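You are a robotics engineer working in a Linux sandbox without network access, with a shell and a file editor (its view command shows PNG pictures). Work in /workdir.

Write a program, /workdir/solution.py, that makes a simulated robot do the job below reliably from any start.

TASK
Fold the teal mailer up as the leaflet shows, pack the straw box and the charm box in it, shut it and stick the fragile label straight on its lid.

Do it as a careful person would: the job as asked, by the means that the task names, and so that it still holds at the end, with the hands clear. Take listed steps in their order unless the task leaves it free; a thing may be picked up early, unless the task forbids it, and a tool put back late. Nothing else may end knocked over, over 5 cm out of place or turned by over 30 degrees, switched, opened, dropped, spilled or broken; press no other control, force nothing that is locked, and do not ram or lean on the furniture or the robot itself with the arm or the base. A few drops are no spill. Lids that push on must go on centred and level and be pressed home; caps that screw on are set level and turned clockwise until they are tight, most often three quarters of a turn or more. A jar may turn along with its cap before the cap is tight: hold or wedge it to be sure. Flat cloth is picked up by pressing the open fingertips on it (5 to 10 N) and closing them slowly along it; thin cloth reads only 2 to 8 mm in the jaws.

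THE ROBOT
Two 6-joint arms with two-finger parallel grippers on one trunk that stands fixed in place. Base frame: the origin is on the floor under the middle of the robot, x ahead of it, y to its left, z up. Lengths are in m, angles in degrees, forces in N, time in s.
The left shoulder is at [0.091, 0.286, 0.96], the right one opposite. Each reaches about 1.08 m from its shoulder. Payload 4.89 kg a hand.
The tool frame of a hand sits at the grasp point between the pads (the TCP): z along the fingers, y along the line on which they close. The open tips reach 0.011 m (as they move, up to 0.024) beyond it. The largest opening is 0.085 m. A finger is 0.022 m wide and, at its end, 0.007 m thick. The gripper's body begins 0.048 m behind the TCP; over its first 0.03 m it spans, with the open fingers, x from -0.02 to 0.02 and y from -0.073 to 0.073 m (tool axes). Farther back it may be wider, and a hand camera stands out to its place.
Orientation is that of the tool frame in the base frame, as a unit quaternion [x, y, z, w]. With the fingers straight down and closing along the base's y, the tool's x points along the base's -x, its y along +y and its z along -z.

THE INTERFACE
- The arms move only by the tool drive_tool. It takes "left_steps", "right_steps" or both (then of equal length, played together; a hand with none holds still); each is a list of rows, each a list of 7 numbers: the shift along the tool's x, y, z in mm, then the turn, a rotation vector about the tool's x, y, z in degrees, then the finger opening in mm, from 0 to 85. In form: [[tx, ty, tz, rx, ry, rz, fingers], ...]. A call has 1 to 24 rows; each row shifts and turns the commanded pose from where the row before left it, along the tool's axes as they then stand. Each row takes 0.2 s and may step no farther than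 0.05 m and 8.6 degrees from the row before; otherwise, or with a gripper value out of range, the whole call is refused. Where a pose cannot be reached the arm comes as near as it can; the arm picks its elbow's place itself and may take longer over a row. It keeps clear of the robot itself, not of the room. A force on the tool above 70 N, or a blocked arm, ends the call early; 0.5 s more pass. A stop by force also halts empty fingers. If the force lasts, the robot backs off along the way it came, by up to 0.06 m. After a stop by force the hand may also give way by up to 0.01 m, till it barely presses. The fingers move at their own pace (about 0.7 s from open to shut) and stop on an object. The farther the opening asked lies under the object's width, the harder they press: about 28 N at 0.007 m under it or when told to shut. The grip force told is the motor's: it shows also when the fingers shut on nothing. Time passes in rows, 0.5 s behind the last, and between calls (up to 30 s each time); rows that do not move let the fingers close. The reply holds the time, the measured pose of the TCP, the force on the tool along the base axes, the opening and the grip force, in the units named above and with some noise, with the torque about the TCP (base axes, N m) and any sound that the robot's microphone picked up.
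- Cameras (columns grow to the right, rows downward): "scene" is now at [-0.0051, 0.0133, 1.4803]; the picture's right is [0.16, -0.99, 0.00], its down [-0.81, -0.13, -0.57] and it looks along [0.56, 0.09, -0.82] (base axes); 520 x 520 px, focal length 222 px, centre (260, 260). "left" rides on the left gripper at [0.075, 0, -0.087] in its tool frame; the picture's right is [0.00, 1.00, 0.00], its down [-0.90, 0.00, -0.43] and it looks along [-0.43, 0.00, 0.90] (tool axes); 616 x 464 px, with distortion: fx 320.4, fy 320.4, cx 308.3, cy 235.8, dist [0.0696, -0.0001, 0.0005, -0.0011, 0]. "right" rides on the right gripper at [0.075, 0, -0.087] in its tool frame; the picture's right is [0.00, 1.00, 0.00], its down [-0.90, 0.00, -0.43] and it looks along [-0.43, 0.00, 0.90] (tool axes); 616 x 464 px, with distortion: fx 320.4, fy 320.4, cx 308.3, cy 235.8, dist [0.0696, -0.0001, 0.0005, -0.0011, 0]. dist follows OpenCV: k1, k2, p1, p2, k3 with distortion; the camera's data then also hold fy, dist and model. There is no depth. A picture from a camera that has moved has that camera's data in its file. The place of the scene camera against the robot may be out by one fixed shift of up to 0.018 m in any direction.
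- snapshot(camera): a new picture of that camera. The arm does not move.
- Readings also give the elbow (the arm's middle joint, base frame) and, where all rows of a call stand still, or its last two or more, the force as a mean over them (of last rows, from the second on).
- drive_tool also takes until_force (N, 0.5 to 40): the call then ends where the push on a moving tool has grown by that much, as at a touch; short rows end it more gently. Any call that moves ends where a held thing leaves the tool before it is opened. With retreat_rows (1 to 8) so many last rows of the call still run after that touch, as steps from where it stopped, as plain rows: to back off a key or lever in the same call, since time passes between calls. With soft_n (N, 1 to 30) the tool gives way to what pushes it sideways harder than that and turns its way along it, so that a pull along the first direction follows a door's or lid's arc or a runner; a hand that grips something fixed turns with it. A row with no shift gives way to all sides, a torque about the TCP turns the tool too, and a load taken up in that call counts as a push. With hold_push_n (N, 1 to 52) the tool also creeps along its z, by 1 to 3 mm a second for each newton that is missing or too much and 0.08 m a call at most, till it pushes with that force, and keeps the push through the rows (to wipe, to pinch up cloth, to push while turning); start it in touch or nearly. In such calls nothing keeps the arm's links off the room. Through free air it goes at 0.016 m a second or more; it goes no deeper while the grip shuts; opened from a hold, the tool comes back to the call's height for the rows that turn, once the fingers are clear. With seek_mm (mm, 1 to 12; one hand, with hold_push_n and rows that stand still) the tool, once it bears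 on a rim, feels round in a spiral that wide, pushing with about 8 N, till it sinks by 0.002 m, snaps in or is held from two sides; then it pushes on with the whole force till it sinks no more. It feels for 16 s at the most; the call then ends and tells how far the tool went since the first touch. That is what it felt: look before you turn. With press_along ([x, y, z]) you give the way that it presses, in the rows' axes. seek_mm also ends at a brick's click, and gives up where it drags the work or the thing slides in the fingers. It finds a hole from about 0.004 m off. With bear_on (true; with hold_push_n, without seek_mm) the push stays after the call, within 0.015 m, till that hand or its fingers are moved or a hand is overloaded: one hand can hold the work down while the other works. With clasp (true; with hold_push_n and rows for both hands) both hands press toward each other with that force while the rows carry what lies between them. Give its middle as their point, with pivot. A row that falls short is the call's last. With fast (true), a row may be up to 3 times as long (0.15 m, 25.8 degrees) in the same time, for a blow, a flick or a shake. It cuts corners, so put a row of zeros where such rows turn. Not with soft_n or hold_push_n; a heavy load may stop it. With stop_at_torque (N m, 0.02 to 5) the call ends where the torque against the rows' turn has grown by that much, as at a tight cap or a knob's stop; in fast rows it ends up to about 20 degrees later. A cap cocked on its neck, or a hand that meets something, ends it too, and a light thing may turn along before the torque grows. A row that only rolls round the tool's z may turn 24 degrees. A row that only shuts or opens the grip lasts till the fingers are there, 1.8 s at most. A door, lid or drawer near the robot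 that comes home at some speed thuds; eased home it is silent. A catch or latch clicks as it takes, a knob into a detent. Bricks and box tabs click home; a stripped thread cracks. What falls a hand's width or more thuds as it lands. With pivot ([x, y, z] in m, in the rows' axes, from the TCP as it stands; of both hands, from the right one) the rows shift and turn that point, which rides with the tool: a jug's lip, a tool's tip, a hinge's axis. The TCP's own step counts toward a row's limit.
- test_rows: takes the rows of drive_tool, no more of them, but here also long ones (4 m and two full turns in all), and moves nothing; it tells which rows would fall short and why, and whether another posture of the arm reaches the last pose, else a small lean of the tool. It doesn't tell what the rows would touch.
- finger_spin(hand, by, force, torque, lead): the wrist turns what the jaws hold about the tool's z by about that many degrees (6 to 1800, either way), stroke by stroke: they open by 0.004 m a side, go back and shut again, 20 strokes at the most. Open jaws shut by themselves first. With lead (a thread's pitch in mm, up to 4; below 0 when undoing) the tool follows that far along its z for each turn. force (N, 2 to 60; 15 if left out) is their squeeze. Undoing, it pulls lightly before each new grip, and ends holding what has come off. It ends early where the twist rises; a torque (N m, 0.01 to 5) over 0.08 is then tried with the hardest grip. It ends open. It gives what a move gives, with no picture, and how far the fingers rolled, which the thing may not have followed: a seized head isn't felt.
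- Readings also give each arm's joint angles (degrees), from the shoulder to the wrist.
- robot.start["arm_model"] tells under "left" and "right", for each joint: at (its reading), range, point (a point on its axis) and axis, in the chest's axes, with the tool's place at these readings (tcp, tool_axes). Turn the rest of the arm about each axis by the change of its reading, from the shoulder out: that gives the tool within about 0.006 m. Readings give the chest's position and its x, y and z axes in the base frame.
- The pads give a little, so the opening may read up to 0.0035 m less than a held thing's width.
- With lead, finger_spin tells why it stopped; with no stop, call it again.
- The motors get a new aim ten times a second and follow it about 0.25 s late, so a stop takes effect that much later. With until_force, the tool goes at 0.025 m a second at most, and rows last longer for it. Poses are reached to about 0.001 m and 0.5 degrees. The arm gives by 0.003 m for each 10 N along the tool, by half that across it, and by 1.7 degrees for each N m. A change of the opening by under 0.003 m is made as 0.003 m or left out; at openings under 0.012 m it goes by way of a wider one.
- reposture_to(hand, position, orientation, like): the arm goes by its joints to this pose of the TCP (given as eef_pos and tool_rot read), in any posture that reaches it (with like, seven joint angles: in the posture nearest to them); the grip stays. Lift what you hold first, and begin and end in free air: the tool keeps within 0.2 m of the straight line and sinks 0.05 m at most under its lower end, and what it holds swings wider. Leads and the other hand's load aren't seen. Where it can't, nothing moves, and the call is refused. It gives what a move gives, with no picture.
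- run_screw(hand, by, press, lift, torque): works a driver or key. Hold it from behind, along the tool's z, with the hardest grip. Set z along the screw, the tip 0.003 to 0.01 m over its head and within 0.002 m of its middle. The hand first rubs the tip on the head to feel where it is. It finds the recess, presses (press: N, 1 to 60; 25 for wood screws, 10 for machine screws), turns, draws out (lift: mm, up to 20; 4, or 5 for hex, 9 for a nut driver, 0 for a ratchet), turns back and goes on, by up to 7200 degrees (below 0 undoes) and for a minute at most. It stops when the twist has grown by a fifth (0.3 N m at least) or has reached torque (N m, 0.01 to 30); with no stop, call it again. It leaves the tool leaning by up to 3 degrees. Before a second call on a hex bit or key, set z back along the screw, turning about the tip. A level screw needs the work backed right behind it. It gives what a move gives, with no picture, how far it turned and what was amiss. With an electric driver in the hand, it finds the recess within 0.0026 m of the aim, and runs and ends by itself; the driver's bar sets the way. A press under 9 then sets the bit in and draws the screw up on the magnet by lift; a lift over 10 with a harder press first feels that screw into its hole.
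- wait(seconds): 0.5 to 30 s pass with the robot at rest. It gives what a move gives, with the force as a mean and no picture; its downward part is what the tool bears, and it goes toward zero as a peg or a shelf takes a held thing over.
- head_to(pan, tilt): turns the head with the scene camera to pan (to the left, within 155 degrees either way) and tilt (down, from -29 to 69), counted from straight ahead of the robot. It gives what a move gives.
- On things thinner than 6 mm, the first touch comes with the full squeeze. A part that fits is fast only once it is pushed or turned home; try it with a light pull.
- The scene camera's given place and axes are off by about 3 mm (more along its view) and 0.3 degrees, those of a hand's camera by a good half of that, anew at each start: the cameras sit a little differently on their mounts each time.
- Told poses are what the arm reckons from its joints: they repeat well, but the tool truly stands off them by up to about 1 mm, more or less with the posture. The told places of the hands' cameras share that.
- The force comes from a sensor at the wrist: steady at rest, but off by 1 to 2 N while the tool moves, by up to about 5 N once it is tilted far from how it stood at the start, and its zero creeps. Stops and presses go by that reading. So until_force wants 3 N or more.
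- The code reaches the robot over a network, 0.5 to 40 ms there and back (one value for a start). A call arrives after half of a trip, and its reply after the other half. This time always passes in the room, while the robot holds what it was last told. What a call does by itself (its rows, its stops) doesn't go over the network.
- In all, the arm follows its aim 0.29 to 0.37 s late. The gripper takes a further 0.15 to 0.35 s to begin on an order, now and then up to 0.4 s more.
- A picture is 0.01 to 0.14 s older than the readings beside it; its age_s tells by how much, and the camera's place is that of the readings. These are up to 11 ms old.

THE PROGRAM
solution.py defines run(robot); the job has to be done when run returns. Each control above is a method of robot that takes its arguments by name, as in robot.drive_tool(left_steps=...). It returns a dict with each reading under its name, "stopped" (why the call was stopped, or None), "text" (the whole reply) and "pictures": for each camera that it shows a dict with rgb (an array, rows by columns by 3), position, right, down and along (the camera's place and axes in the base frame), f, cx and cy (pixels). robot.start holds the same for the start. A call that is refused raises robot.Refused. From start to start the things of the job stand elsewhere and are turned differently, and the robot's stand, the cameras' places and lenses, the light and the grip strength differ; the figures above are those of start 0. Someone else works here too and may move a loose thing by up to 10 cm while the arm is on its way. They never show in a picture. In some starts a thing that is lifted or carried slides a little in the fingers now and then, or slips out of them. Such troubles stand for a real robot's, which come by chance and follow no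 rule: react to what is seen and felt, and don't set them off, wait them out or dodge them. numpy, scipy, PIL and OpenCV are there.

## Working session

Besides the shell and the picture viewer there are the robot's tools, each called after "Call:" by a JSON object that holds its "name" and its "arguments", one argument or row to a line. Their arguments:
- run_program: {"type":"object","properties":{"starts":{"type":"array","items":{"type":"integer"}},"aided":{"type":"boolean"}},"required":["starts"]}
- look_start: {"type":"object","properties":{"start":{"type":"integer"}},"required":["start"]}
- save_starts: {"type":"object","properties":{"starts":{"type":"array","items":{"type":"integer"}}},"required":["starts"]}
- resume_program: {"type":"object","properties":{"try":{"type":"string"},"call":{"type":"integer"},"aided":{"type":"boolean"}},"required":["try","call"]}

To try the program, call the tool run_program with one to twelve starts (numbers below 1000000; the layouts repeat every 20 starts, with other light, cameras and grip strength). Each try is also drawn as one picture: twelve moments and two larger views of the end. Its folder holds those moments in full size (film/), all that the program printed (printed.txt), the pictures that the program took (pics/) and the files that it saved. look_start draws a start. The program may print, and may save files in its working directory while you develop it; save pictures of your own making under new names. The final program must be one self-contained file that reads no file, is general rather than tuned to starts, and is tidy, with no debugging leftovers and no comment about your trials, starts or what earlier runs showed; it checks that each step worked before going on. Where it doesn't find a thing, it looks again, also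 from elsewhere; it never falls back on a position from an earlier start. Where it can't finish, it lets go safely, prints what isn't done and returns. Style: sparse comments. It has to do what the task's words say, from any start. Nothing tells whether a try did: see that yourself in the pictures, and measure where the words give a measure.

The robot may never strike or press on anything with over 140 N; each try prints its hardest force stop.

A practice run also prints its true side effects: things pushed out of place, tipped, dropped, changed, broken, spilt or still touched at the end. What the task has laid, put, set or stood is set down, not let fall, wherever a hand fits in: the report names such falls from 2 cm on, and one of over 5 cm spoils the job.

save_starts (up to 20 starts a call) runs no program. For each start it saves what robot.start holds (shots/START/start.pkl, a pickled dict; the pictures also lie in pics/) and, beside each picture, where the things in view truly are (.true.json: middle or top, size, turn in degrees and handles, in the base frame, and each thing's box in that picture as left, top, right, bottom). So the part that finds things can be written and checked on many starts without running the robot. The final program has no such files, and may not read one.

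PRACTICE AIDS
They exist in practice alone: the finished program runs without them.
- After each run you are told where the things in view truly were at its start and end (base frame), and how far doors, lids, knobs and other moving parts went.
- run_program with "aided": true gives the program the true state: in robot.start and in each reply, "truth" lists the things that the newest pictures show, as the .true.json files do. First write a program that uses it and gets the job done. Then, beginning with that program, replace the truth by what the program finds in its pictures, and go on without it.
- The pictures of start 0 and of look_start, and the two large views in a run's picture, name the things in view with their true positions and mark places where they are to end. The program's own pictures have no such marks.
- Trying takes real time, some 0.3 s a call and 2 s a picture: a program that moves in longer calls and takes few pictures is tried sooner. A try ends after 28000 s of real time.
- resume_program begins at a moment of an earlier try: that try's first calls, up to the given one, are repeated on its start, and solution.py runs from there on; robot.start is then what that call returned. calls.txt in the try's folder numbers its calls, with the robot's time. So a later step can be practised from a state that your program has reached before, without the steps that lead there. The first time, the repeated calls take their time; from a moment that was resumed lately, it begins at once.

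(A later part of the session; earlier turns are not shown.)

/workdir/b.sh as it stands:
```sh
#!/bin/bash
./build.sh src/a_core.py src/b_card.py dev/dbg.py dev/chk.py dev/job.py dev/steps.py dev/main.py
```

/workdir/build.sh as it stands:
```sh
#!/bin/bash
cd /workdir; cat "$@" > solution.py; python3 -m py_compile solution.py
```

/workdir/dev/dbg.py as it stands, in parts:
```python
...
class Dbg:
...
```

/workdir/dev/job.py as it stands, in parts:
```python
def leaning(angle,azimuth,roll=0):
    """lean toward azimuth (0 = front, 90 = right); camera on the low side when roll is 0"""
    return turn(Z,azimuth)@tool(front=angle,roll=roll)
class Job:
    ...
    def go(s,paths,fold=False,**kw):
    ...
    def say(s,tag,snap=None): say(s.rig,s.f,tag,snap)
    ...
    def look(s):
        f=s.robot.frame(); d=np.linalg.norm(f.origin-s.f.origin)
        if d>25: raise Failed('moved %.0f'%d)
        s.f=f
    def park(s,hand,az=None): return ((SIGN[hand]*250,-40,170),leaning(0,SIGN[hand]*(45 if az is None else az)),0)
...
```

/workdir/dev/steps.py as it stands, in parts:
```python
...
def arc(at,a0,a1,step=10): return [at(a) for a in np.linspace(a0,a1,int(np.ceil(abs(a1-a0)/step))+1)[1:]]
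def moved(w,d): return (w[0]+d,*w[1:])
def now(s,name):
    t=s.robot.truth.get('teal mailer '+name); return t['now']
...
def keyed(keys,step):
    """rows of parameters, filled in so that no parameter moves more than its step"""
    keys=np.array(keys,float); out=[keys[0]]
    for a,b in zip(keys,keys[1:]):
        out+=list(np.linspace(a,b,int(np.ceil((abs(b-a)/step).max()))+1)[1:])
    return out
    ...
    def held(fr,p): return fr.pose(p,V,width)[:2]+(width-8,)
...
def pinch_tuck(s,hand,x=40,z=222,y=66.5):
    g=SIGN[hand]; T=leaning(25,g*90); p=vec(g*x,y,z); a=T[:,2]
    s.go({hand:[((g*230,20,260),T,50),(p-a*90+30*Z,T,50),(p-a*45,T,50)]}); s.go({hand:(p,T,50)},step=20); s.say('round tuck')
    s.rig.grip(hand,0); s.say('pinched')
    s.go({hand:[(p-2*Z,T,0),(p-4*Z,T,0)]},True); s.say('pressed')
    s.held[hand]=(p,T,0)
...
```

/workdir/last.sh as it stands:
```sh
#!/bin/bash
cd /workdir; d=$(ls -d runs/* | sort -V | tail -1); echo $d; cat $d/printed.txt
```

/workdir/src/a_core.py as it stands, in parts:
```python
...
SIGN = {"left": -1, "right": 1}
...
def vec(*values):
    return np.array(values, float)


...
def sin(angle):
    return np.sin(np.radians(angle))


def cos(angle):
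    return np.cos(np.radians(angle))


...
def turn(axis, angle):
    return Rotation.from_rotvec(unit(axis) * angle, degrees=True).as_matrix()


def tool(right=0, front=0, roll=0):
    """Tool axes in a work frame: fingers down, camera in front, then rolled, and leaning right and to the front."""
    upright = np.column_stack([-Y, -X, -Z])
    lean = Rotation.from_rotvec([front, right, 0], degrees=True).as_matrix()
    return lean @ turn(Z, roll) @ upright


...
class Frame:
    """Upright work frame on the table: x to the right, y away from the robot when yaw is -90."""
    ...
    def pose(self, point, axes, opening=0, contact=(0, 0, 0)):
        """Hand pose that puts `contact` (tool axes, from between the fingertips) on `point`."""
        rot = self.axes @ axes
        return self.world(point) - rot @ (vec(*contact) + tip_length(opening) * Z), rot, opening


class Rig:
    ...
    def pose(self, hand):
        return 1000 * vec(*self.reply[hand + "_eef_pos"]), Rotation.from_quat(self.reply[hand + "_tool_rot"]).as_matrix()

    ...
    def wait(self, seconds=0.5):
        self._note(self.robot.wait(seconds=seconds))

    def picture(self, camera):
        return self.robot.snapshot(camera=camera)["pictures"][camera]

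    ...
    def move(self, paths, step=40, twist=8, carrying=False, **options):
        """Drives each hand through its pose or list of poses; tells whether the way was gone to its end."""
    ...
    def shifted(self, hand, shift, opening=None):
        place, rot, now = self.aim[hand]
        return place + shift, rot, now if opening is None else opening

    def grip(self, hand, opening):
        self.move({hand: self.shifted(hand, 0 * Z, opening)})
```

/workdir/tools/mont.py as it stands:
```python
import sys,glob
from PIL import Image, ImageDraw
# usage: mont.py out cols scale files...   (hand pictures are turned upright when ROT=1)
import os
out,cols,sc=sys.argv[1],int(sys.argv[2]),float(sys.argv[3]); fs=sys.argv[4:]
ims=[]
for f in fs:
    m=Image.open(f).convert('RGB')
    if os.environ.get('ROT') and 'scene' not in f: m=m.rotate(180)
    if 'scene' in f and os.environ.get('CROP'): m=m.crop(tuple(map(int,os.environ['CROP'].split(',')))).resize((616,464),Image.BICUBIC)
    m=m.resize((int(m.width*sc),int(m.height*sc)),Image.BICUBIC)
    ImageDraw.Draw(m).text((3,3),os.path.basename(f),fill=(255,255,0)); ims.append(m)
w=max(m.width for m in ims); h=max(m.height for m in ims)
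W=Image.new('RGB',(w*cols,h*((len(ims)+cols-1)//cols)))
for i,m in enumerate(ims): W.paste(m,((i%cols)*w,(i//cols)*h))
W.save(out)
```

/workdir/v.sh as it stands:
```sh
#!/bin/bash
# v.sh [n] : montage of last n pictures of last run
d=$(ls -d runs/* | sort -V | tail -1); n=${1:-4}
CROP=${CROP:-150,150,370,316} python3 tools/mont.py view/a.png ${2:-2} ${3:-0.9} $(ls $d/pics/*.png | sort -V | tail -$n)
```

Call:
{"name": "resume_program", "arguments": {
  "try": "039_start10",
  "call": 208,
  "aided": true
}}

```text
start 10: the program ran to its end; ended at 478 s after 41 calls; force stops 0; side effects: none; picture: runs/040_start10/film.png
truly, at the start (base frame, m): teal mailer middle [0.615, 0.034, 0.741], turned -86.0 degrees; straw box middle [0.575, 0.396, 0.749], turned -69.0 degrees; teal mailer inside top [0.619, 0.034, 0.743], turned -86.0 degrees; charm box middle [0.681, 0.387, 0.75], turned -96.0 degrees; fragile label middle [0.612, -0.296, 0.815], turned -103.0 degrees; teal mailer right front ear middle [0.528, -0.108, 0.741], turned to -0.0 degrees (shut 90.0, open 0.0); teal mailer right wall top middle [0.629, -0.142, 0.741], turned to 0.0 degrees (shut 90.0, open 0.0); teal mailer right outer wall middle [0.626, -0.107, 0.741], turned to 0.0 degrees (shut 90.0, open 0.0); teal mailer right inner wall middle [0.631, -0.178, 0.741], turned to 0.0 degrees (shut 90.0, open 0.0); label feeder middle [0.649, -0.305, 0.777], turned -103.0 degrees; teal mailer front wall middle [0.517, 0.026, 0.741], turned to 0.0 degrees (shut 90.0, open 0.0); teal mailer right back ear middle [0.723, -0.093, 0.741], turned to 0.0 degrees (shut 90.0, open 0.0); teal mailer left front ear middle [0.507, 0.161, 0.741], turned to -0.0 degrees (shut 90.0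, open 0.0); teal mailer left inner wall middle [0.599, 0.246, 0.741], turned to 0.0 degrees (shut 90.0, open 0.0); teal mailer left wall top middle [0.602, 0.21, 0.741], turned to 0.0 degrees (shut 90.0, open 0.0); teal mailer left outer wall middle [0.604, 0.175, 0.741], turned to 0.0 degrees (shut 90.0, open 0.0)
truly, at the end (base frame, m): teal mailer middle [0.526, 0.024, 0.741], turned -92.0 degrees; straw box middle [0.552, 0.031, 0.752], turned -92.0 degrees; teal mailer inside top [0.53, 0.024, 0.743], turned -92.0 degrees; charm box middle [0.503, 0.024, 0.753], turned -93.0 degrees; fragile label middle [0.612, -0.296, 0.815], turned -103.0 degrees; teal mailer left lid wing middle [0.571, 0.116, 0.873], turned to 97.5 degrees (shut 90.0, open 0.0); teal mailer right lid wing middle [0.564, -0.072, 0.873], turned to 97.9 degrees (shut 90.0, open 0.0); teal mailer left wall top middle [0.53, 0.129, 0.807], turned to 80.2 degrees (shut 90.0, open 0.0); teal mailer left outer wall middle [0.53, 0.132, 0.774], turned to 89.7 degrees (shut 90.0, open 0.0); teal mailer left inner wall middle [0.53, 0.125, 0.776], turned to 99.1 degrees (shut 90.0, open 0.0); teal mailer left front ear middle [0.493, 0.13, 0.773], turned to 89.6 degrees (shut 90.0, open 0.0); teal mailer tuck flap middle [0.591, 0.021, 0.965], turned to -0.5 degrees (shut 90.0, open 0.0); teal mailer right wall top middle [0.522, -0.081, 0.806], turned to 91.3 degrees (shut 90.0, open 0.0); teal mailer right outer wall middle [0.522, -0.085, 0.774], turned to 89.6 degrees (shut 90.0, open 0.0); teal mailer right inner wall middle [0.522, -0.078, 0.774], turned to 88.0 degrees (shut 90.0, open 0.0); teal mailer lid middle [0.592, 0.021, 0.871], turned to 0.6 degrees (shut 90.0, open 0.0)
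truly, parts that move: teal mailer right front ear turns from 90 (shut) to 0 (open) degrees: -0 at the start, -0 to 89.6 on the way, 89.6 at the end; teal mailer right wall top turns from 90 (shut) to 0 (open) degrees: 0 at the start, 0 to 91.4 on the way, 91.3 at the end; teal mailer right outer wall turns from 90 (shut) to 0 (open) degrees: 0 at the start, 0 to 89.6 on the way, 89.6 at the end; teal mailer right inner wall turns from 90 (shut) to 0 (open) degrees: 0 at the start, 0 to 88 on the way, 88 at the end; teal mailer front wall turns from 90 (shut) to 0 (open) degrees: 0 at the start, 0 to 90.2 on the way, 90.2 at the end; teal mailer right back ear turns from 90 (shut) to 0 (open) degrees: 0 at the start, 0 to 0 on the way, 0 at the end; teal mailer left front ear turns from 90 (shut) to 0 (open) degrees: -0 at the start, -0 to 89.6 on the way, 89.6 at the end; teal mailer left inner wall turns from 90 (shut) to 0 (open) degrees: 0 at the start, 0 to 100 on the way, 99.1 at the end
=90 riw=88 rlw=86 row=90 rwt=91 tf=1
#19 wing peak | l[-40  69 218] F[-1.9  1.1  3.9] w3 r[ 53  44 140] F[-0.5  0.9  3.4] w0 | [520, 26, 741] -92 t0 bw=90 fw=90 llw=3 lwt=80 l=-1 rfe=90 riw=88 rlw=166 row=90 rwt=91 tf=1
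#21 wing dwelt | l[-40  69 218] F[-1.4  0.8  4.2] w3 r[ 53  44 140] F[-0.9  1.3  3.5] w0 | [520, 26, 741] -92 t0 bw=90 fw=90 llw=3 lwt=80 l=-1 rfe=90 riw=88 rlw=166 row=90 rwt=91 tf=1
#22 wing free | l[-40  69 218] F[-1.7  0.4  4.5] w3 r[250   0 189] F[-0.9  3.   2.4] w0 | [520, 26, 742] -92 t0 bw=90 liw=99 llw=3 low=90 lwt=80 l=-1 rlw=98 row=90 rwt=91 tf=1
#26 one | l[-229   21  260] F[0.2 0.2 0.8] w30 r[250   0 189] F[-1.2  3.2  2.3] w0 | [523, 25, 741] -92 t0 liw=99 llw=3 low=90 lwt=80 rfe=90 riw=88 rlw=98 row=90 rwt=91
#28 round tuck | l[-228   20  260] F[-0.1  1.1  0.2] w30 r[ 41  68 221] F[-0.8  2.4  2.2] w50 | [523, 25, 741] -92 t0 bw=90 fw=90 llw=3 lwt=80 rfe=90 riw=88 rlw=98 row=90 rwt=91
#29 pinched | l[-228   20  259] F[-0.   0.6  0.6] w30 r[ 39  68 218] F[-0.8  2.5  2.4] w3 | [523, 25, 741] -92 t0 bw=90 fw=90 llw=3 lwt=80 rfe=90 riw=88 rlw=98 row=90 rwt=91
#30 pressed | l[-228   20  259] F[-0.1  0.8  0.8] w30 r[ 40  68 218] F[-1.5  2.2  4.4] w3 | [524, 25, 741] -92 t0 bw=90 fw=90 llw=3 lwt=80 rfe=90 riw=88 rlw=98 row=90 rwt=91
#31 behind | l[-137   96  139] F[-0.3  0.1 -0.4] w0 r[ 40  68 218] F[-2.5  2.2  5.2] w3 | [524, 25, 742] -92 t0 bw=90 liw=99 llw=3 low=90 lwt=80 riw=88 rlw=98 row=90 rwt=91
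#32 wing 40 | l[-139   50  140] F[-1.   3.8 -0.8] w0 r[ 40  67 218] F[-0.4  0.4  4.7] w3 | [520, 23, 741] -90 t0 bw=90 liw=99 llw=30 low=90 lwt=80 l=-1 riw=88 rlw=98 row=90 rwt=91
#33 wing 90 | l[-104   23  140] F[-2.7  2.4  0.1] w0 r[ 41  67 218] F[1.4 0.8 5.7] w3 | [520, 23, 741] -91 t0 bw=90 fw=90 liw=99 llw=87 low=90 lwt=80 l=-1 riw=88 rlw=98 rwt=91
#34 wing peak | l[-52  45 139] F[-2.2 -1.  -0.3] w0 r[ 41  68 218] F[0.4 2.6 4. ] w3 | [521, 24, 742] -92 t0 bw=90 fw=90 liw=99 llw=168 low=90 lwt=80 l=-1 riw=88 rlw=98 rwt=91 tf=1
#36 wing dwelt | l[-52  45 139] F[-1.9 -0.9 -0.1] w0 r[ 40  68 218] F[-0.3  3.   3.3] w3 | [525, 25, 741] -92 t0 bw=90 fw=90 liw=99 llw=166 low=90 lwt=80 riw=88 rlw=98 rwt=91
#37 wing free | l[-249    0  190] F[-0.6  1.2  0.4] w0 r[ 40  68 218] F[0.1 2.5 4. ] w3 | [525, 25, 742] -92 t0 bw=90 llw=98 low=90 lwt=80 rfe=90 riw=88 rlw=98 row=90 rwt=91
#41 two | l[-249    1  190] F[-0.1  1.   0.1] w0 r[231  21 260] F[-1.   2.   1.4] w30 | [526, 24, 741] -92 t0 liw=99 llw=98 low=90 lwt=80 riw=88 rlw=98 row=90 rwt=91
```

```bash
cd /workdir && cat >> dev/steps.py <<'EOF'
HINGE=vec(0,66.5,196.2)
def kink(s,hand):
    p,T,_=s.held.pop(hand); g=SIGN[hand]
    def at(t,o=0,down=5,out=0):
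        R=turn(X,t); return (HINGE+R@(p-HINGE-out*T[:,2])-down*Z,R@T,o)
    s.go({hand:[at(t) for t in np.linspace(0,55,9)[1:]]},True); s.say('kinked'); s.rig.wait(3)
    s.go({hand:[at(t,0,d) for t,d in ((47,5),(39,4),(30,0))]},True); s.rig.grip(hand,30)
    s.go({hand:[at(28,30,0,45),at(28,30,0,60)]},True); s.say('kink free')
def buckle(s,hand,t0):
    T=tool()
    def at(t,gap=0):
        r=np.interp(t,[70,90],[58.8,56])
        z=58.8*cos(t) if t<90 else 45*cos(t)
        return (HINGE+vec(0,-r*sin(t) if t<90 else -11-45*sin(t),z+1.5+gap),T,0)
    s.go({hand:[(vec(SIGN[hand]*50,0,290),T,0),at(t0,25),at(t0,3)]}); s.say('over tuck')
    s.go({hand:arc(at,t0,60,5)},True); s.say('60')
    s.go({hand:arc(at,60,90,6)},True); s.say('90')
    s.go({hand:arc(at,90,118,6)},True); s.say('118','scene'); s.rig.wait(5)
    s.go({hand:[*arc(at,118,60,15),at(60,30)]},True); s.say('buckled','scene')
EOF
cat > dev/main.py <<'EOF'
def run(robot):
    robot=Dbg(robot); j=Job(robot)
    j.rig.aim['left']=j.rig.shifted('left',0*Z,0); j.rig.aim['right']=j.rig.shifted('right',0*Z,30)
    j.say('start','scene'); j.look()
    pinch_tuck(j,'right'); kink(j,'right'); j.say('x','scene'); j.look()
    buckle(j,'right',now(j,'tuck flap'))
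EOF
./b.sh; tail -3 runs/040_start10/calls.txt
```

```text
247 475.2 s drive_tool
248 477.7 s drive_tool
249 477.7 s snapshot
```

Call:
{"name": "resume_program", "arguments": {
  "try": "040_start10",
  "call": 249,
  "aided": true
}}

```text
start 10: the program ran to its end; ended at 512 s after 19 calls; force stops 0; side effects: none; picture: runs/041_start10/film.png
truly, at the start (base frame, m): teal mailer middle [0.615, 0.034, 0.741], turned -86.0 degrees; straw box middle [0.575, 0.396, 0.749], turned -69.0 degrees; teal mailer inside top [0.619, 0.034, 0.743], turned -86.0 degrees; charm box middle [0.681, 0.387, 0.75], turned -96.0 degrees; fragile label middle [0.612, -0.296, 0.815], turned -103.0 degrees; teal mailer right front ear middle [0.528, -0.108, 0.741], turned to -0.0 degrees (shut 90.0, open 0.0); teal mailer right wall top middle [0.629, -0.142, 0.741], turned to 0.0 degrees (shut 90.0, open 0.0); teal mailer right outer wall middle [0.626, -0.107, 0.741], turned to 0.0 degrees (shut 90.0, open 0.0); teal mailer right inner wall middle [0.631, -0.178, 0.741], turned to 0.0 degrees (shut 90.0, open 0.0); label feeder middle [0.649, -0.305, 0.777], turned -103.0 degrees; teal mailer front wall middle [0.517, 0.026, 0.741], turned to 0.0 degrees (shut 90.0, open 0.0); teal mailer right back ear middle [0.723, -0.093, 0.741], turned to 0.0 degrees (shut 90.0, open 0.0); teal mailer left front ear middle [0.507, 0.161, 0.741], turned to -0.0 degrees (shut 90.0, open 0.0); teal mailer left inner wall middle [0.599, 0.246, 0.741], turned to 0.0 degrees (shut 90.0, open 0.0); teal mailer left wall top middle [0.602, 0.21, 0.741], turned to 0.0 degrees (shut 90.0, open 0.0); teal mailer left outer wall middle [0.604, 0.175, 0.741], turned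 to 0.0 degrees (shut 90.0, open 0.0)
truly, at the end (base frame, m): teal mailer middle [0.539, 0.022, 0.741], turned -92.0 degrees; straw box middle [0.563, 0.029, 0.752], turned -92.0 degrees; teal mailer inside top [0.543, 0.021, 0.743], turned -92.0 degrees; charm box middle [0.513, 0.022, 0.753], turned -92.0 degrees; fragile label middle [0.612, -0.296, 0.815], turned -103.0 degrees; teal mailer tuck flap middle [0.576, 0.02, 0.947], turned to 67.1 degrees (shut 90.0, open 0.0); teal mailer lid middle [0.604, 0.019, 0.871], turned to 1.7 degrees (shut 90.0, open 0.0); teal mailer left lid wing middle [0.583, 0.114, 0.872], turned to 97.4 degrees (shut 90.0, open 0.0); teal mailer right lid wing middle [0.577, -0.073, 0.872], turned to 97.8 degrees (shut 90.0, open 0.0); teal mailer left wall top middle [0.543, 0.127, 0.807], turned to 80.2 degrees (shut 90.0, open 0.0); teal mailer left outer wall middle [0.543, 0.13, 0.774], turned to 89.7 degrees (shut 90.0, open 0.0); teal mailer right wall top middle [0.535, -0.084, 0.806], turned to 91.3 degrees (shut 90.0, open 0.0); teal mailer left inner wall middle [0.543, 0.123, 0.776], turned to 99.1 degrees (shut 90.0, open 0.0); teal mailer left front ear middle [0.506, 0.128, 0.773], turned to 89.6 degrees (shut 90.0, open 0.0); teal mailer back wall middle [0.606, 0.019, 0.774], turned to 89.7 degrees (shut 90.0, open 0.0); teal mailer front wall middle [0.473, 0.024, 0.774], turned to 90.1 degrees (shut 90.0, open 0.0)
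truly, parts that move: teal mailer right front ear turns from 90 (shut) to 0 (open) degrees: -0 at the start, -0 to -0 on the way, -0 at the end; teal mailer right wall top turns from 90 (shut) to 0 (open) degrees: 0 at the start, 0 to 91.4 on the way, 91.3 at the end; teal mailer right outer wall turns from 90 (shut) to 0 (open) degrees: 0 at the start, 0 to 89.6 on the way, 89.6 at the end; teal mailer right inner wall turns from 90 (shut) to 0 (open) degrees: 0 at the start, 0 to 88 on the way, 88 at the end; teal mailer front wall turns from 90 (shut) to 0 (open) degrees: 0 at the start, 0 to 90.2 on the way, 90.1 at the end; teal mailer right back ear turns from 90 (shut) to 0 (open) degrees: 0 at the start, 0 to 0 on the way, 0 at the end; teal mailer left front ear turns from 90 (shut) to 0 (open) degrees: -0 at the start, -0 to 89.6 on the way, 89.6 at the end; teal mailer left inner wall turns from 90 (shut) to 0 (open) degrees: 0 at the start, 0 to 99.1 on the way, 99.1 at the end
#1 start | l[-251   -2  190] F[-0.6  1.1  0. ] w0 r[229  18 260] F[-0.9  2.1  1.5] w30 | [526, 24, 741] -92 t0 liw=99 llw=98 low=90 lwt=80 riw=88 rlw=98 row=90 rwt=91
#3 round tuck | l[-251   -2  190] F[-0.5  0.4  0.4] w0 r[ 39  66 221] F[-0.7  2.4  2.3] w50 | [526, 24, 741] -92 t0 bw=90 liw=99 llw=98 low=90 lwt=80 riw=88 rlw=98 row=90 rwt=91
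#4 pinched | l[-251   -2  190] F[-0.5  1.2  0. ] w0 r[ 38  66 219] F[-1.   2.9  2.3] w3 | [526, 24, 741] -92 t0 bw=90 liw=99 llw=98 low=90 lwt=80 riw=88 rlw=98 row=90 rwt=91
#5 pressed | l[-251   -2  190] F[-0.   1.2  0.5] w0 r[ 39  66 219] F[0.2 1.6 6.4] w3 | [525, 22, 741] -92 t0 bw=90 liw=99 llw=98 low=90 lwt=80 riw=88 rlw=98 row=90 rwt=91
#6 kinked | l[-251   -3  190] F[-0.3  0.7  0.2] w0 r[ 39  44 207] F[-0.7  0.8 11.4] w3 | [548, 21, 741] -92 t0 bw=91 fw=90 liw=99 llw=98 lwt=80 l=11 riw=88 rlw=98 row=90 rwt=91 tf=42
#10 kink free | l[-250   -3  190] F[-0.9  1.4  0.1] w0 r[ 64  29 266] F[-1.2  2.6  4.1] w30 | [539, 22, 741] -92 t0 bw=91 liw=99 llw=97 low=90 lwt=80 l=2 riw=88 rlw=98 row=90 rwt=91 tf=22
#11 x | l[-250   -3  190] F[-0.9  1.4  0.1] w0 r[ 64  29 266] F[-1.2  2.6  4.1] w30 | [539, 22, 741] -92 t0 bw=91 liw=99 llw=97 low=90 lwt=80 l=2 riw=88 rlw=98 row=90 rwt=91 tf=22
#12 over tuck | l[-252  -16  190] F[-1.1  0.3  0.5] w0 r[ -1  44 254] F[0.1 0.8 0.1] w0 | [539, 22, 741] -92 t0 bw=91 fw=90 liw=99 llw=97 low=90 lwt=80 l=2 riw=88 rlw=98 rwt=91 tf=22
#13 60 | l[-252  -16  190] F[-1.3  0.4  0.7] w0 r[ -2  14 229] F[-1.7 -1.1  5.3] w0 | [539, 22, 741] -92 t0 bw=90 fw=90 liw=99 llw=97 low=90 lwt=80 l=3 riw=88 rlw=98 rwt=91 tf=54
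#14 90 | l[-252  -16  190] F[-1.3  0.4  0.5] w0 r[ -1   9 198] F[-0.7 -1.1  3.2] w0 | [539, 22, 742] -92 t0 bw=90 fw=90 liw=99 llw=97 low=90 lwt=80 l=2 riw=88 rlw=98 rwt=91 tf=88
#16 118 | l[-252  -16  190] F[-1.2  0.3  0.4] w0 r[ -1  15 178] F[ 0.2 -1.3  5.2] w0 | [539, 21, 742] -92 t0 bw=90 fw=90 liw=99 llw=97 low=90 lwt=80 l=2 riw=88 rlw=98 rwt=91 tf=115
#19 buckled | l[-252  -16  190] F[-0.8  0.2  0. ] w0 r[ -1  14 256] F[-0.1  0.1 -0.6] w0 | [539, 22, 741] -92 t0 bw=90 fw=90 liw=99 llw=97 low=90 lwt=80 l=2 riw=88 rlw=98 rwt=91 tf=67
```

```bash
cd /workdir && cat >> dev/steps.py <<'EOF'
def buckle(s,hand):
    T=tool()
    def at(l,t,gap=0):
        C=vec(0,66.5-129.7*sin(l),66.5+129.7*cos(l)); t=l+t
        return (C+(vec(0,-58.8*sin(t),58.8*cos(t)+1.5*sin(t)+gap) if t<90 else vec(0,-11-47*sin(t),47*cos(t)+1.5+gap)),T,0)
    s.go({hand:[(vec(SIGN[hand]*150,20,290),T,0),at(0,0,25),at(0,0,3)]}); s.say('over tuck')
    s.go({hand:[at(0,0,0),at(0,0,-3)]},True); s.say('on tuck')
    s.go({hand:[at(2,1,-3),at(4,2,-3),at(5,5,-3)]},True); s.say('dragged')
    s.go({hand:[at(l,t,-2) for l,t in ((4,12),(3,18),(2,24),(1,30))]},True); s.say('30')
    s.go({hand:[at(0,t) for t in np.linspace(30,118,13)[1:]]},True); s.say('118'); s.rig.wait(5)
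    s.go({hand:[*(at(0,t) for t in (100,80,60)),at(0,60,30)]},True); s.say('buckled')
def stop(s,hand):
    g=SIGN[hand]; T=tool(right=g*45); p=vec(g*88,68+11+1,22)
    s.go({hand:[((g*250,60,150),T,0),(p+vec(g*50,12,30),T,0),(p+12*Y,T,0),(p,T,0)]}); s.say('stop')
    s.held[hand]=(p,T,0)
def shut(s,hand):
    g=SIGN[hand]; x=-g*70; o=50
    def die(l,t,f,up=0):
        a,c=vec(0,sin(f),-cos(f)),vec(0,cos(f),sin(f))
        K=vec(x,66.5-129.7*sin(l),66.5+129.7*cos(l))+1.5/cos(t/2)*vec(0,cos(l+t/2),sin(l+t/2))
        rear,front=np.tan(np.radians([l-f,180-l-t+f])); d=o/(rear+front)
        return (K+d*a+(d*rear-o/2)*c+up*Z,turn(X,f)@leaning(0,g*90),o)
    def press(l,f,r=45):
        c=vec(0,cos(f),sin(f)); R=vec(x,66.5,66.5)+(129.7-r)*vec(0,-sin(l),cos(l))+1.5*vec(0,cos(l),sin(l))
        return (R-o/2*c,turn(X,f)@leaning(0,g*90),o)
    w=die(0,91,0)
    s.go({hand:[moved(w,65*Z+2*Y),moved(w,35*Z+2*Y)]}); s.go({hand:[moved(w,15*Z+2*Y),moved(w,2*Y),moved(die(0,102,0),1*Y)]},True); s.say('die')
    def run(*keys): s.go({hand:[die(*k) for k in keyed(keys,(4,4,4))[1:]]},True); s.say(str(keys[-1]))
    run((0,102,0),(30,100,0)); run((30,100,0),(55,110,20)); run((55,110,20),(62,112,25)); run((62,112,25),(69,112,25)); s.say('in','scene '+hand)
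    s.go({hand:[press(l,f) for l,f in ((69,20),(70,12),(72,5),(76,0))]},True); s.say('76')
    s.go({hand:[press(l,0) for l in (80,84,88,90)]},True); s.say('90')
    s.go({hand:[press(l,0) for l in (92,94)]},True); s.say('94'); s.rig.wait(8); s.say('dwelt')
    s.go({hand:[press(l,0) for l in (90,85,80,70,55)]},True); s.say('released'); s.rig.wait(5); s.say('later','scene '+hand)
EOF
cat > dev/main.py <<'EOF'
def run(robot):
    robot=Dbg(robot); j=Job(robot)
    j.rig.aim['left']=j.rig.shifted('left',0*Z,0); j.rig.aim['right']=j.rig.shifted('right',0*Z,30)
    j.say('start','scene'); j.look()
    buckle(j,'right'); j.say('x','scene'); j.look(); stop(j,'left'); shut(j,'right')
EOF
./b.sh
```

```text
(no output)
```

Call:
{"name": "resume_program", "arguments": {
  "try": "040_start10",
  "call": 249,
  "aided": true
}}

```text
start 10: the program ran to its end; ended at 531 s after 27 calls; force stops 0; side effects: order box left side is still touched; picture: runs/042_start10/film.png
truly, at the start (base frame, m): teal mailer middle [0.615, 0.034, 0.741], turned -86.0 degrees; straw box middle [0.575, 0.396, 0.749], turned -69.0 degrees; teal mailer inside top [0.619, 0.034, 0.743], turned -86.0 degrees; charm box middle [0.681, 0.387, 0.75], turned -96.0 degrees; fragile label middle [0.612, -0.296, 0.815], turned -103.0 degrees; teal mailer right front ear middle [0.528, -0.108, 0.741], turned to -0.0 degrees (shut 90.0, open 0.0); teal mailer right wall top middle [0.629, -0.142, 0.741], turned to 0.0 degrees (shut 90.0, open 0.0); teal mailer right outer wall middle [0.626, -0.107, 0.741], turned to 0.0 degrees (shut 90.0, open 0.0); teal mailer right inner wall middle [0.631, -0.178, 0.741], turned to 0.0 degrees (shut 90.0, open 0.0); label feeder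 middle [0.649, -0.305, 0.777], turned -103.0 degrees; teal mailer front wall middle [0.517, 0.026, 0.741], turned to 0.0 degrees (shut 90.0, open 0.0); teal mailer right back ear middle [0.723, -0.093, 0.741], turned to 0.0 degrees (shut 90.0, open 0.0); teal mailer left front ear middle [0.507, 0.161, 0.741], turned to -0.0 degrees (shut 90.0, open 0.0); teal mailer left inner wall middle [0.599, 0.246, 0.741], turned to 0.0 degrees (shut 90.0, open 0.0); teal mailer left wall top middle [0.602, 0.21, 0.741], turned to 0.0 degrees (shut 90.0, open 0.0); teal mailer left outer wall middle [0.604, 0.175, 0.741], turned to 0.0 degrees (shut 90.0, open 0.0)
truly, at the end (base frame, m): teal mailer middle [0.527, 0.023, 0.741], turned -92.0 degrees; straw box middle [0.553, 0.03, 0.752], turned -92.0 degrees; teal mailer inside top [0.531, 0.023, 0.743], turned -92.0 degrees; charm box middle [0.504, 0.024, 0.753], turned -92.0 degrees; fragile label middle [0.612, -0.296, 0.815], turned -103.0 degrees; teal mailer left inner wall middle [0.53, 0.124, 0.776], turned to 99.1 degrees (shut 90.0, open 0.0); teal mailer left outer wall middle [0.53, 0.131, 0.774], turned to 89.7 degrees (shut 90.0, open 0.0); teal mailer left lid wing middle [0.53, 0.117, 0.78], turned to 97.4 degrees (shut 90.0, open 0.0); teal mailer left wall top middle [0.53, 0.128, 0.807], turned to 80.1 degrees (shut 90.0, open 0.0); teal mailer lid middle [0.527, 0.023, 0.804], turned to 91.1 degrees (shut 90.0, open 0.0); teal mailer back wall middle [0.592, 0.021, 0.774], turned to 90.9 degrees (shut 90.0, open 0.0); teal mailer tuck flap middle [0.463, 0.025, 0.773], turned to 88.5 degrees (shut 90.0, open 0.0); teal mailer front wall middle [0.46, 0.025, 0.774], turned to 89.5 degrees (shut 90.0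, open 0.0); teal mailer right wall top middle [0.523, -0.082, 0.806], turned to 91.1 degrees (shut 90.0, open 0.0); teal mailer right lid wing middle [0.523, -0.071, 0.78], turned to 97.8 degrees (shut 90.0, open 0.0); teal mailer right inner wall middle [0.523, -0.078, 0.774], turned to 88.2 degrees (shut 90.0, open 0.0)
truly, parts that move: teal mailer right front ear turns from 90 (shut) to 0 (open) degrees: -0 at the start, -0 to 89.6 on the way, 89.6 at the end; teal mailer right wall top turns from 90 (shut) to 0 (open) degrees: 0 at the start, 0 to 91.3 on the way, 91.1 at the end; teal mailer right outer wall turns from 90 (shut) to 0 (open) degrees: 0 at the start, 0 to 89.6 on the way, 89.6 at the end; teal mailer right inner wall turns from 90 (shut) to 0 (open) degrees: 0 at the start, 0 to 88.2 on the way, 88.2 at the end; teal mailer front wall turns from 90 (shut) to 0 (open) degrees: 0 at the start, 0 to 90.1 on the way, 89.5 at the end; teal mailer right back ear turns from 90 (shut) to 0 (open) degrees: 0 at the start, 0 to 89.6 on the way, 89.6 at the end; teal mailer left front ear turns from 90 (shut) to 0 (open) degrees: -0 at the start, -0 to 89.6 on the way, 89.6 at the end; teal mailer left inner wall turns from 90 (shut) to 0 (open) degrees: 0 at the start, 0 to 99.1 on the way, 99.1 at the end
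, 741] -92 t0 bw=89 fw=90 lfe=90 liw=99 llw=98 low=90 lwt=80 rbe=90 rlw=98 tf=67
#12 die | l[-88  81  22] F[-1.   1.  -0.3] w0 r[-70  43 187] F[-0.7  0.4  2.6] w50 | [526, 23, 741] -92 t0 bw=89 fw=90 lfe=90 liw=99 llw=98 low=90 lwt=80 l=2 rbe=90 rlw=98 tf=101
#13 (30, 100, 0) | l[-88  81  22] F[-1.4  1.5  0.2] w0 r[-71  -8 154] F[-0.  1.  5.] w51 | [526, 23, 741] -92 t0 bw=91 fw=90 lfe=90 liw=99 llw=98 low=90 lwt=80 l=28 rlw=98 rwt=91 tf=98
#14 (55, 110, 20) | l[-88  81  22] F[-1.4  2.3  0. ] w0 r[-70 -32 110] F[-0.5 -2.2  6.9] w51 | [527, 23, 741] -92 t0 bw=91 fw=90 lfe=90 liw=99 llw=98 low=90 lwt=80 l=54 rlw=98 rwt=91 tf=104
#15 (62, 112, 25) | l[-88  81  22] F[-1.8  3.   0.1] w0 r[-71 -34  98] F[ 0.  -3.1  6.8] w51 | [527, 23, 741] -92 t0 bw=91 fw=90 lfe=90 liw=99 llw=97 low=90 lwt=80 l=61 rlw=98 rwt=91 tf=105
   >> 16 stopped in row 2 (right hand): the held thing left the tool; the commanded pose is now the measured one
   STOP 16 stopped in row 2 (right hand): the held thing left the tool; the commanded pose is now the measured one
#17 (69, 112, 25) | l[-89  81  23] F[-2.   5.2 -0.2] w0 r[-70 -34  88] F[ 1.4 -3.6  5.4] w51 | [527, 23, 741] -92 t0 bw=90 fw=90 lfe=90 liw=99 llw=97 low=90 lwt=80 l=68 rlw=98 rwt=91 tf=105
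#19 in | l[-89  81  23] F[-2.   5.2 -0.2] w0 r[-70 -34  88] F[ 1.4 -3.6  5.4] w51 | [527, 23, 741] -92 t0 bw=90 fw=90 liw=99 llw=97 low=90 lwt=80 l=68 rfe=90 rlw=98 rwt=91 tf=105
#20 76 | l[-88  80  22] F[-1.5  2.4  0. ] w0 r[-71 -41  90] F[-0.1  0.4  3.8] w50 | [527, 23, 741] -92 t0 bw=91 fw=89 liw=99 llw=97 low=90 lwt=80 l=74 rfe=90 rlw=98 rwt=91 tf=101
#21 90 | l[-88  80  23] F[-0.9  1.7  0.2] w0 r[-71 -43  69] F[-0.1 -0.1  2.5] w50 | [527, 23, 741] -92 t0 bw=91 fw=89 liw=99 llw=97 low=90 lwt=80 l=88 rfe=90 rlw=98 rwt=91 tf=91
#22 94 | l[-88  80  23] F[-0.9  1.9 -0.1] w0 r[-70 -43  65] F[ 0.1 -0.9  7.8] w51 | [527, 23, 741] -92 t0 bw=91 fw=90 liw=99 llw=97 low=90 lwt=80 l=91 rfe=90 rlw=98 rwt=91 tf=88
#23 dwelt | l[-88  80  23] F[-1.2  1.9  0.5] w0 r[-70 -43  64] F[0.  0.  7.6] w50 | [527, 23, 741] -92 t0 bw=91 fw=90 liw=99 llw=97 low=90 lwt=80 l=91 rfe=90 rlw=98 rwt=91 tf=88
#24 released | l[-88  80  22] F[-0.6  0.8  0.4] w0 r[-70 -27 116] F[-0.4  0.4 -1. ] w50 | [527, 23, 741] -92 t0 bw=91 fw=90 liw=99 llw=97 low=90 lwt=80 l=91 riw=88 rlw=98 rwt=91 tf=88
#27 later | l[-88  80  22] F[-0.5  1.2  0.2] w0 r[-70 -27 116] F[-0.2 -0.  -1. ] w50 | [527, 23, 741] -92 t0 bw=91 fw=90 liw=99 llw=97 low=90 lwt=80 l=91 riw=88 rlw=98 rwt=91 tf=88
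```

```bash
cd /workdir; ./last.sh | head -14 | cut -c1-220; tail -2 runs/042_start10/calls.txt; cat shots/10/*.true.json 2>/dev/null | head -0; ls shots/10 shots/10/pics; python3 - <<'EOF'
import json,glob
for t in json.load(open(glob.glob('/workdir/shots/10/pics/*scene*.true.json')[0])):
    if 'label' in t['name']: print(t)
EOF
```

```text
runs/042_start10
#1 start | l[-251   -2  190] F[-0.6  1.1  0. ] w0 r[229  18 260] F[-0.9  2.1  1.5] w30 | [526, 24, 741] -92 t0 lfe=90 liw=99 llw=98 low=90 lwt=80 rbe=90 riw=88 rlw=98 row=90 rwt=91
#2 over tuck | l[-251   -2  190] F[-0.3  0.9  0.2] w0 r[  0  65 256] F[-0.1  0.3  0.5] w0 | [526, 24, 741] -92 t0 bw=90 lfe=90 liw=99 llw=98 low=90 lwt=80 rbe=90 rlw=98 rwt=91
#3 on tuck | l[-250   -3  190] F[-0.2  0.8  0.1] w0 r[  0  66 254] F[0.8 0.3 7.7] w0 | [526, 24, 741] -92 t0 bw=90 lfe=90 liw=99 llw=98 low=90 lwt=80 rbe=90 rlw=98 rwt=91
#4 dragged | l[-250   -3  190] F[-0.3  0.8  0.1] w0 r[  0  44 253] F[0.2 0.7 6.8] w0 | [526, 24, 741] -92 t0 bw=90 lfe=90 liw=99 llw=98 low=90 lwt=80 l=6 rbe=90 rlw=98 rwt=91
#5 30 | l[-250   -3  190] F[-0.2  0.8  0.4] w0 r[ -1  34 252] F[ 1.3 -0.6 13.9] w0 | [526, 24, 741] -92 t0 bw=91 fw=90 lfe=90 liw=99 llw=98 low=90 lwt=80 l=8 rlw=98 rwt=91 tf=2
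#6 118 | l[-250   -2  190] F[-0.5  1.1  0.3] w0 r[ -1  12 176] F[-0.8 -1.3  3.5] w0 | [526, 24, 743] -92 t1 bw=90 fw=90 liw=99 llw=98 low=90 lwt=80 l=1 riw=88 rlw=98 rwt=91 tf=115
#8 buckled | l[-250   -2  190] F[-0.4  0.9  0.2] w0 r[  0  15 255] F[-0.7  0.4 -0.6] w0 | [526, 24, 741] -92 t0 bw=89 fw=90 lfe=90 liw=99 llw=98 low=90 lwt=80 rlw=98 rwt=91 tf=67
#9 x | l[-250   -2  190] F[-0.4  0.9  0.2] w0 r[  0  15 255] F[-0.7  0.4 -0.6] w0 | [526, 24, 741] -92 t0 bw=89 fw=90 lfe=90 liw=99 llw=98 low=90 lwt=80 rlw=98 rwt=91 tf=67
   near 10 left (0, 'link36', 'left outer', 40, 41)
#10 stop | l[-88  81  22] F[-1.2  1.   0.3] w0 r[  0  15 255] F[0.3 0.4 0.1] w0 | [526, 24, 741] -92 t0 bw=89 fw=90 lfe=90 liw=99 llw=98 low=90 lwt=80 rbe=90 rlw=98 tf=67
#12 die | l[-88  81  22] F[-1.   1.  -0.3] w0 r[-70  43 187] F[-0.7  0.4  2.6] w50 | [526, 23, 741] -92 t0 bw=89 fw=90 lfe=90 liw=99 llw=98 low=90 lwt=80 l=2 rbe=90 rlw=98 tf=101
#13 (30, 100, 0) | l[-88  81  22] F[-1.4  1.5  0.2] w0 r[-71  -8 154] F[-0.  1.  5.] w51 | [526, 23, 741] -92 t0 bw=91 fw=90 lfe=90 liw=99 llw=98 low=90 lwt=80 l=28 rlw=98 rwt=91 tf=98
#14 (55, 110, 20) | l[-88  81  22] F[-1.4  2.3  0. ] w0 r[-70 -32 110] F[-0.5 -2.2  6.9] w51 | [527, 23, 741] -92 t0 bw=91 fw=90 lfe=90 liw=99 llw=98 low=90 lwt=80 l=54 rlw=98 rwt=91 tf=104
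275 531.4 s snapshot
276 531.4 s snapshot
shots/10:
pics
start.pkl

shots/10/pics:
000_left.json
000_left.png
000_left.true.json
000_right.json
000_right.png
000_right.true.json
000_scene.json
000_scene.png
000_scene.true.jsonTraceback (most recent call last):
  File "<stdin>", line 3, in <module>
TypeError: string indices must be integers, not 'str'
```

View /workdir/runs/042_start10/film.png

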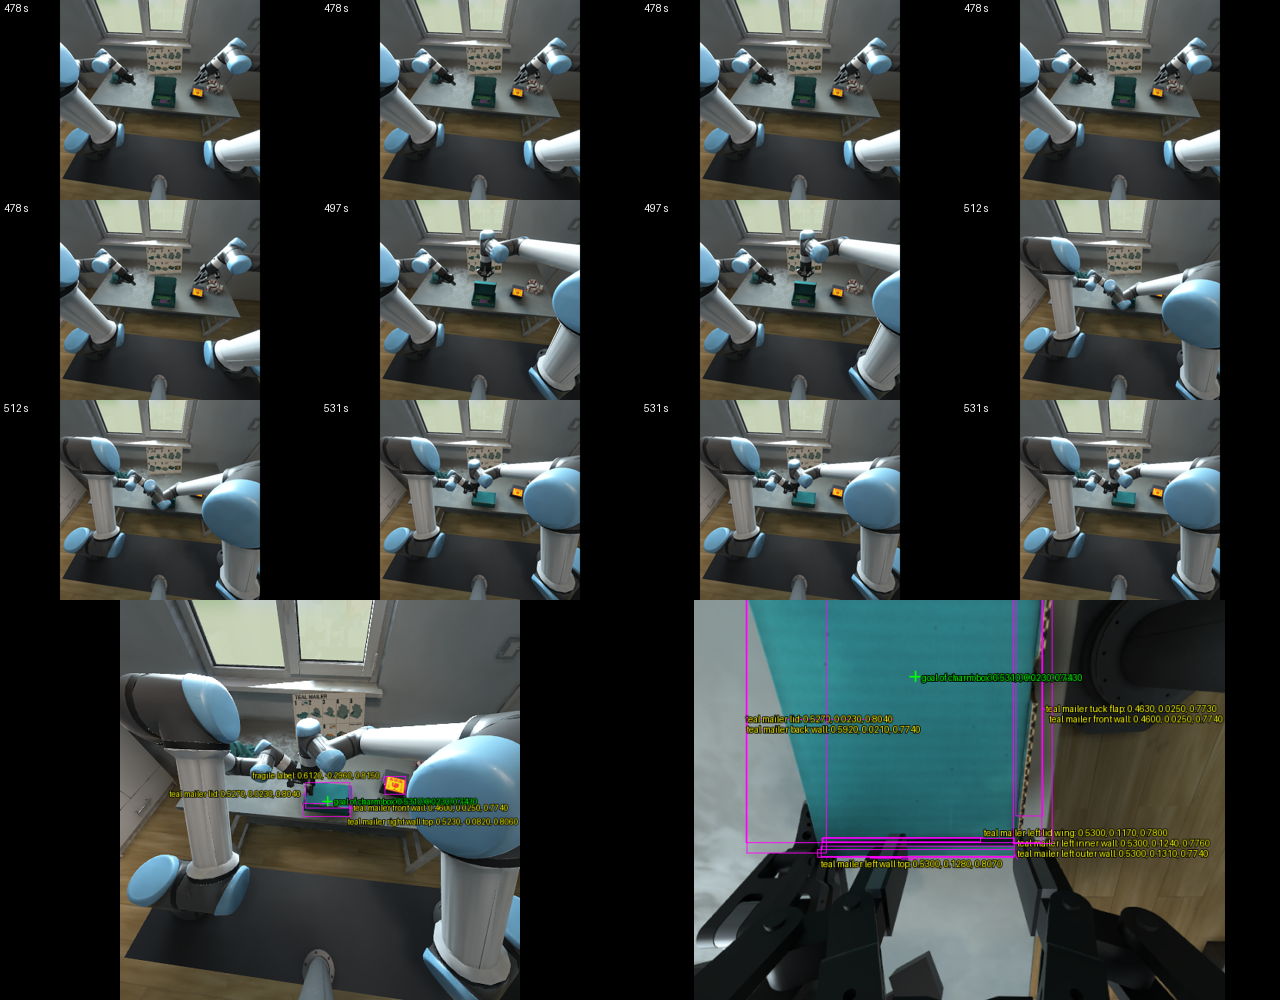

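```bash
cd /workdir && python3 - <<'EOF'
import json,glob
d=json.load(open('/workdir/shots/10/pics/000_scene.true.json'))
print(type(d), list(d)[:5] if isinstance(d,dict) else '')
L=d if isinstance(d,list) else [v for v in d.values() if isinstance(v,list)][0]
for t in L:
    if 'label' in t['name']: print(t)
EOF
cat >> dev/steps.py <<'EOF'
def unstop(s,hand):
    p,T,_=s.held.pop(hand); g=SIGN[hand]
    s.go({hand:[(p+12*Y,T,0),(p+vec(g*50,12,30),T,0),((g*250,60,150),T,0),s.park(hand)]},True)
def label_frame(s):
    t=s.robot.truth['fragile label']; return Frame([1000*t['centre'][0],1000*t['centre'][1],740],t['yaw'])
EOF
cat > dev/main.py <<'EOF'
def run(robot):
    robot=Dbg(robot); j=Job(robot)
    j.rig.aim['left']=j.rig.shifted('left',0*Z,0); j.rig.aim['right']=j.rig.shifted('right',0*Z,50)
    j.held['left']=(vec(-88,80,22),tool(right=-45),0); unstop(j,'left')
    j.go({'right':[((0,-30,170),leaning(0,90),50),j.park('right')]}); j.say('x','scene')
    f=label_frame(j); rig=j.rig
    rig.move({'right':f.pose((0,-30,130),tool(),60)}); rig.picture('right')
    rig.move({'right':f.pose((0,-70,90),tool(front=30),60)}); rig.picture('right')
    rig.move({'right':[f.pose((0,-70,130),tool(),60),f.pose((40,-60,130),leaning(0,90),60),f.pose((50,-60,100),leaning(35,90),60)]}); rig.picture('right')
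    rig.move({'right':f.pose((0,-70,160),tool(),60)})
    for t in robot.seen:
        if 'label' in t['name']: print(t)
EOF
./b.sh
```

```text
<class 'dict'> ['time_s', 'things']
{'name': 'fragile label', 'centre': [0.612, -0.296, 0.815], 'size': [0.09, 0.09, 0.0], 'yaw': -103.0, 'tilt': 0, 'foot_top_z': [0.814, 0.816], 'box': [344, 229, 371, 252]}
{'name': 'label feeder', 'centre': [0.649, -0.305, 0.777], 'size': [0.12, 0.118, 0.075], 'yaw': -103.0, 'tilt': 0, 'foot_top_z': [0.74, 0.815], 'box': [336, 220, 376, 258]}
```

Call:
{"name": "resume_program", "arguments": {
  "try": "042_start10",
  "call": 276,
  "aided": true
}}

```text
start 10: the program ran to its end; ended at 550 s after 10 calls; force stops 0; side effects: none; picture: runs/043_start10/film.png
truly, at the start (base frame, m): teal mailer middle [0.615, 0.034, 0.741], turned -86.0 degrees; straw box middle [0.575, 0.396, 0.749], turned -69.0 degrees; teal mailer inside top [0.619, 0.034, 0.743], turned -86.0 degrees; charm box middle [0.681, 0.387, 0.75], turned -96.0 degrees; fragile label middle [0.612, -0.296, 0.815], turned -103.0 degrees; teal mailer right front ear middle [0.528, -0.108, 0.741], turned to -0.0 degrees (shut 90.0, open 0.0); teal mailer right wall top middle [0.629, -0.142, 0.741], turned to 0.0 degrees (shut 90.0, open 0.0); teal mailer right outer wall middle [0.626, -0.107, 0.741], turned to 0.0 degrees (shut 90.0, open 0.0); teal mailer right inner wall middle [0.631, -0.178, 0.741], turned to 0.0 degrees (shut 90.0, open 0.0); label feeder middle [0.649, -0.305, 0.777], turned -103.0 degrees; teal mailer front wall middle [0.517, 0.026, 0.741], turned to 0.0 degrees (shut 90.0, open 0.0); teal mailer right back ear middle [0.723, -0.093, 0.741], turned to 0.0 degrees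 (shut 90.0, open 0.0); teal mailer left front ear middle [0.507, 0.161, 0.741], turned to -0.0 degrees (shut 90.0, open 0.0); teal mailer left inner wall middle [0.599, 0.246, 0.741], turned to 0.0 degrees (shut 90.0, open 0.0); teal mailer left wall top middle [0.602, 0.21, 0.741], turned to 0.0 degrees (shut 90.0, open 0.0); teal mailer left outer wall middle [0.604, 0.175, 0.741], turned to 0.0 degrees (shut 90.0, open 0.0)
truly, at the end (base frame, m): teal mailer middle [0.527, 0.023, 0.741], turned -92.0 degrees; straw box middle [0.553, 0.03, 0.752], turned -92.0 degrees; teal mailer inside top [0.531, 0.023, 0.743], turned -92.0 degrees; charm box middle [0.504, 0.024, 0.753], turned -92.0 degrees; fragile label middle [0.612, -0.296, 0.815], turned -103.0 degrees; label feeder middle [0.649, -0.305, 0.777], turned -103.0 degrees; teal mailer left wall top middle [0.53, 0.128, 0.807], turned to 80.1 degrees (shut 90.0, open 0.0); teal mailer left outer wall middle [0.53, 0.131, 0.774], turned to 89.7 degrees (shut 90.0, open 0.0); teal mailer left inner wall middle [0.53, 0.124, 0.776], turned to 99.1 degrees (shut 90.0, open 0.0); teal mailer left lid wing middle [0.53, 0.117, 0.78], turned to 97.4 degrees (shut 90.0, open 0.0); teal mailer right wall top middle [0.523, -0.082, 0.806], turned to 91.1 degrees (shut 90.0, open 0.0); teal mailer right outer wall middle [0.523, -0.086, 0.774], turned to 89.6 degrees (shut 90.0, open 0.0); teal mailer right back ear middle [0.559, -0.083, 0.772], turned to 89.6 degrees (shut 90.0, open 0.0); teal mailer right inner wall middle [0.523, -0.078, 0.774], turned to 88.3 degrees (shut 90.0, open 0.0); teal mailer right lid wing middle [0.523, -0.071, 0.78], turned to 97.8 degrees (shut 90.0, open 0.0); teal mailer right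 front ear middle [0.486, -0.081, 0.773], turned to 89.6 degrees (shut 90.0, open 0.0)
truly, parts that move: teal mailer right front ear turns from 90 (shut) to 0 (open) degrees: -0 at the start, -0 to 89.6 on the way, 89.6 at the end; teal mailer right wall top turns from 90 (shut) to 0 (open) degrees: 0 at the start, 0 to 91.3 on the way, 91.1 at the end; teal mailer right outer wall turns from 90 (shut) to 0 (open) degrees: 0 at the start, 0 to 89.6 on the way, 89.6 at the end; teal mailer right inner wall turns from 90 (shut) to 0 (open) degrees: 0 at the start, 0 to 88.3 on the way, 88.3 at the end; teal mailer front wall turns from 90 (shut) to 0 (open) degrees: 0 at the start, 0 to 90.1 on the way, 89.5 at the end; teal mailer right back ear turns from 90 (shut) to 0 (open) degrees: 0 at the start, 0 to 89.6 on the way, 89.6 at the end; teal mailer left front ear turns from 90 (shut) to 0 (open) degrees: -0 at the start, -0 to 89.6 on the way, 89.6 at the end; teal mailer left inner wall turns from 90 (shut) to 0 (open) degrees: 0 at the start, 0 to 99.1 on the way, 99.1 at the end
#3 x | l[-250  -39  170] F[ 0.7 -0.1  0.2] w0 r[250 -40 170] F[-0.4  0.1 -0.6] w0 | [527, 23, 741] -92 t0 liw=99 llw=97 low=90 lwt=80 rbe=90 rfe=90 riw=88 rlw=98 row=90 rwt=91
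{'name': 'fragile label', 'centre': [0.612, -0.296, 0.815], 'size': [0.09, 0.09, 0.0], 'yaw': -103.0, 'tilt': 0, 'foot_top_z': [0.814, 0.816]}
{'name': 'label feeder', 'centre': [0.649, -0.305, 0.777], 'size': [0.12, 0.118, 0.075], 'yaw': -103.0, 'tilt': 0, 'foot_top_z': [0.74, 0.815]}
```

```bash
cd /workdir && CROP=0,0,616,464 ./v.sh 3 2 1.0
```

```text
(no output)
```

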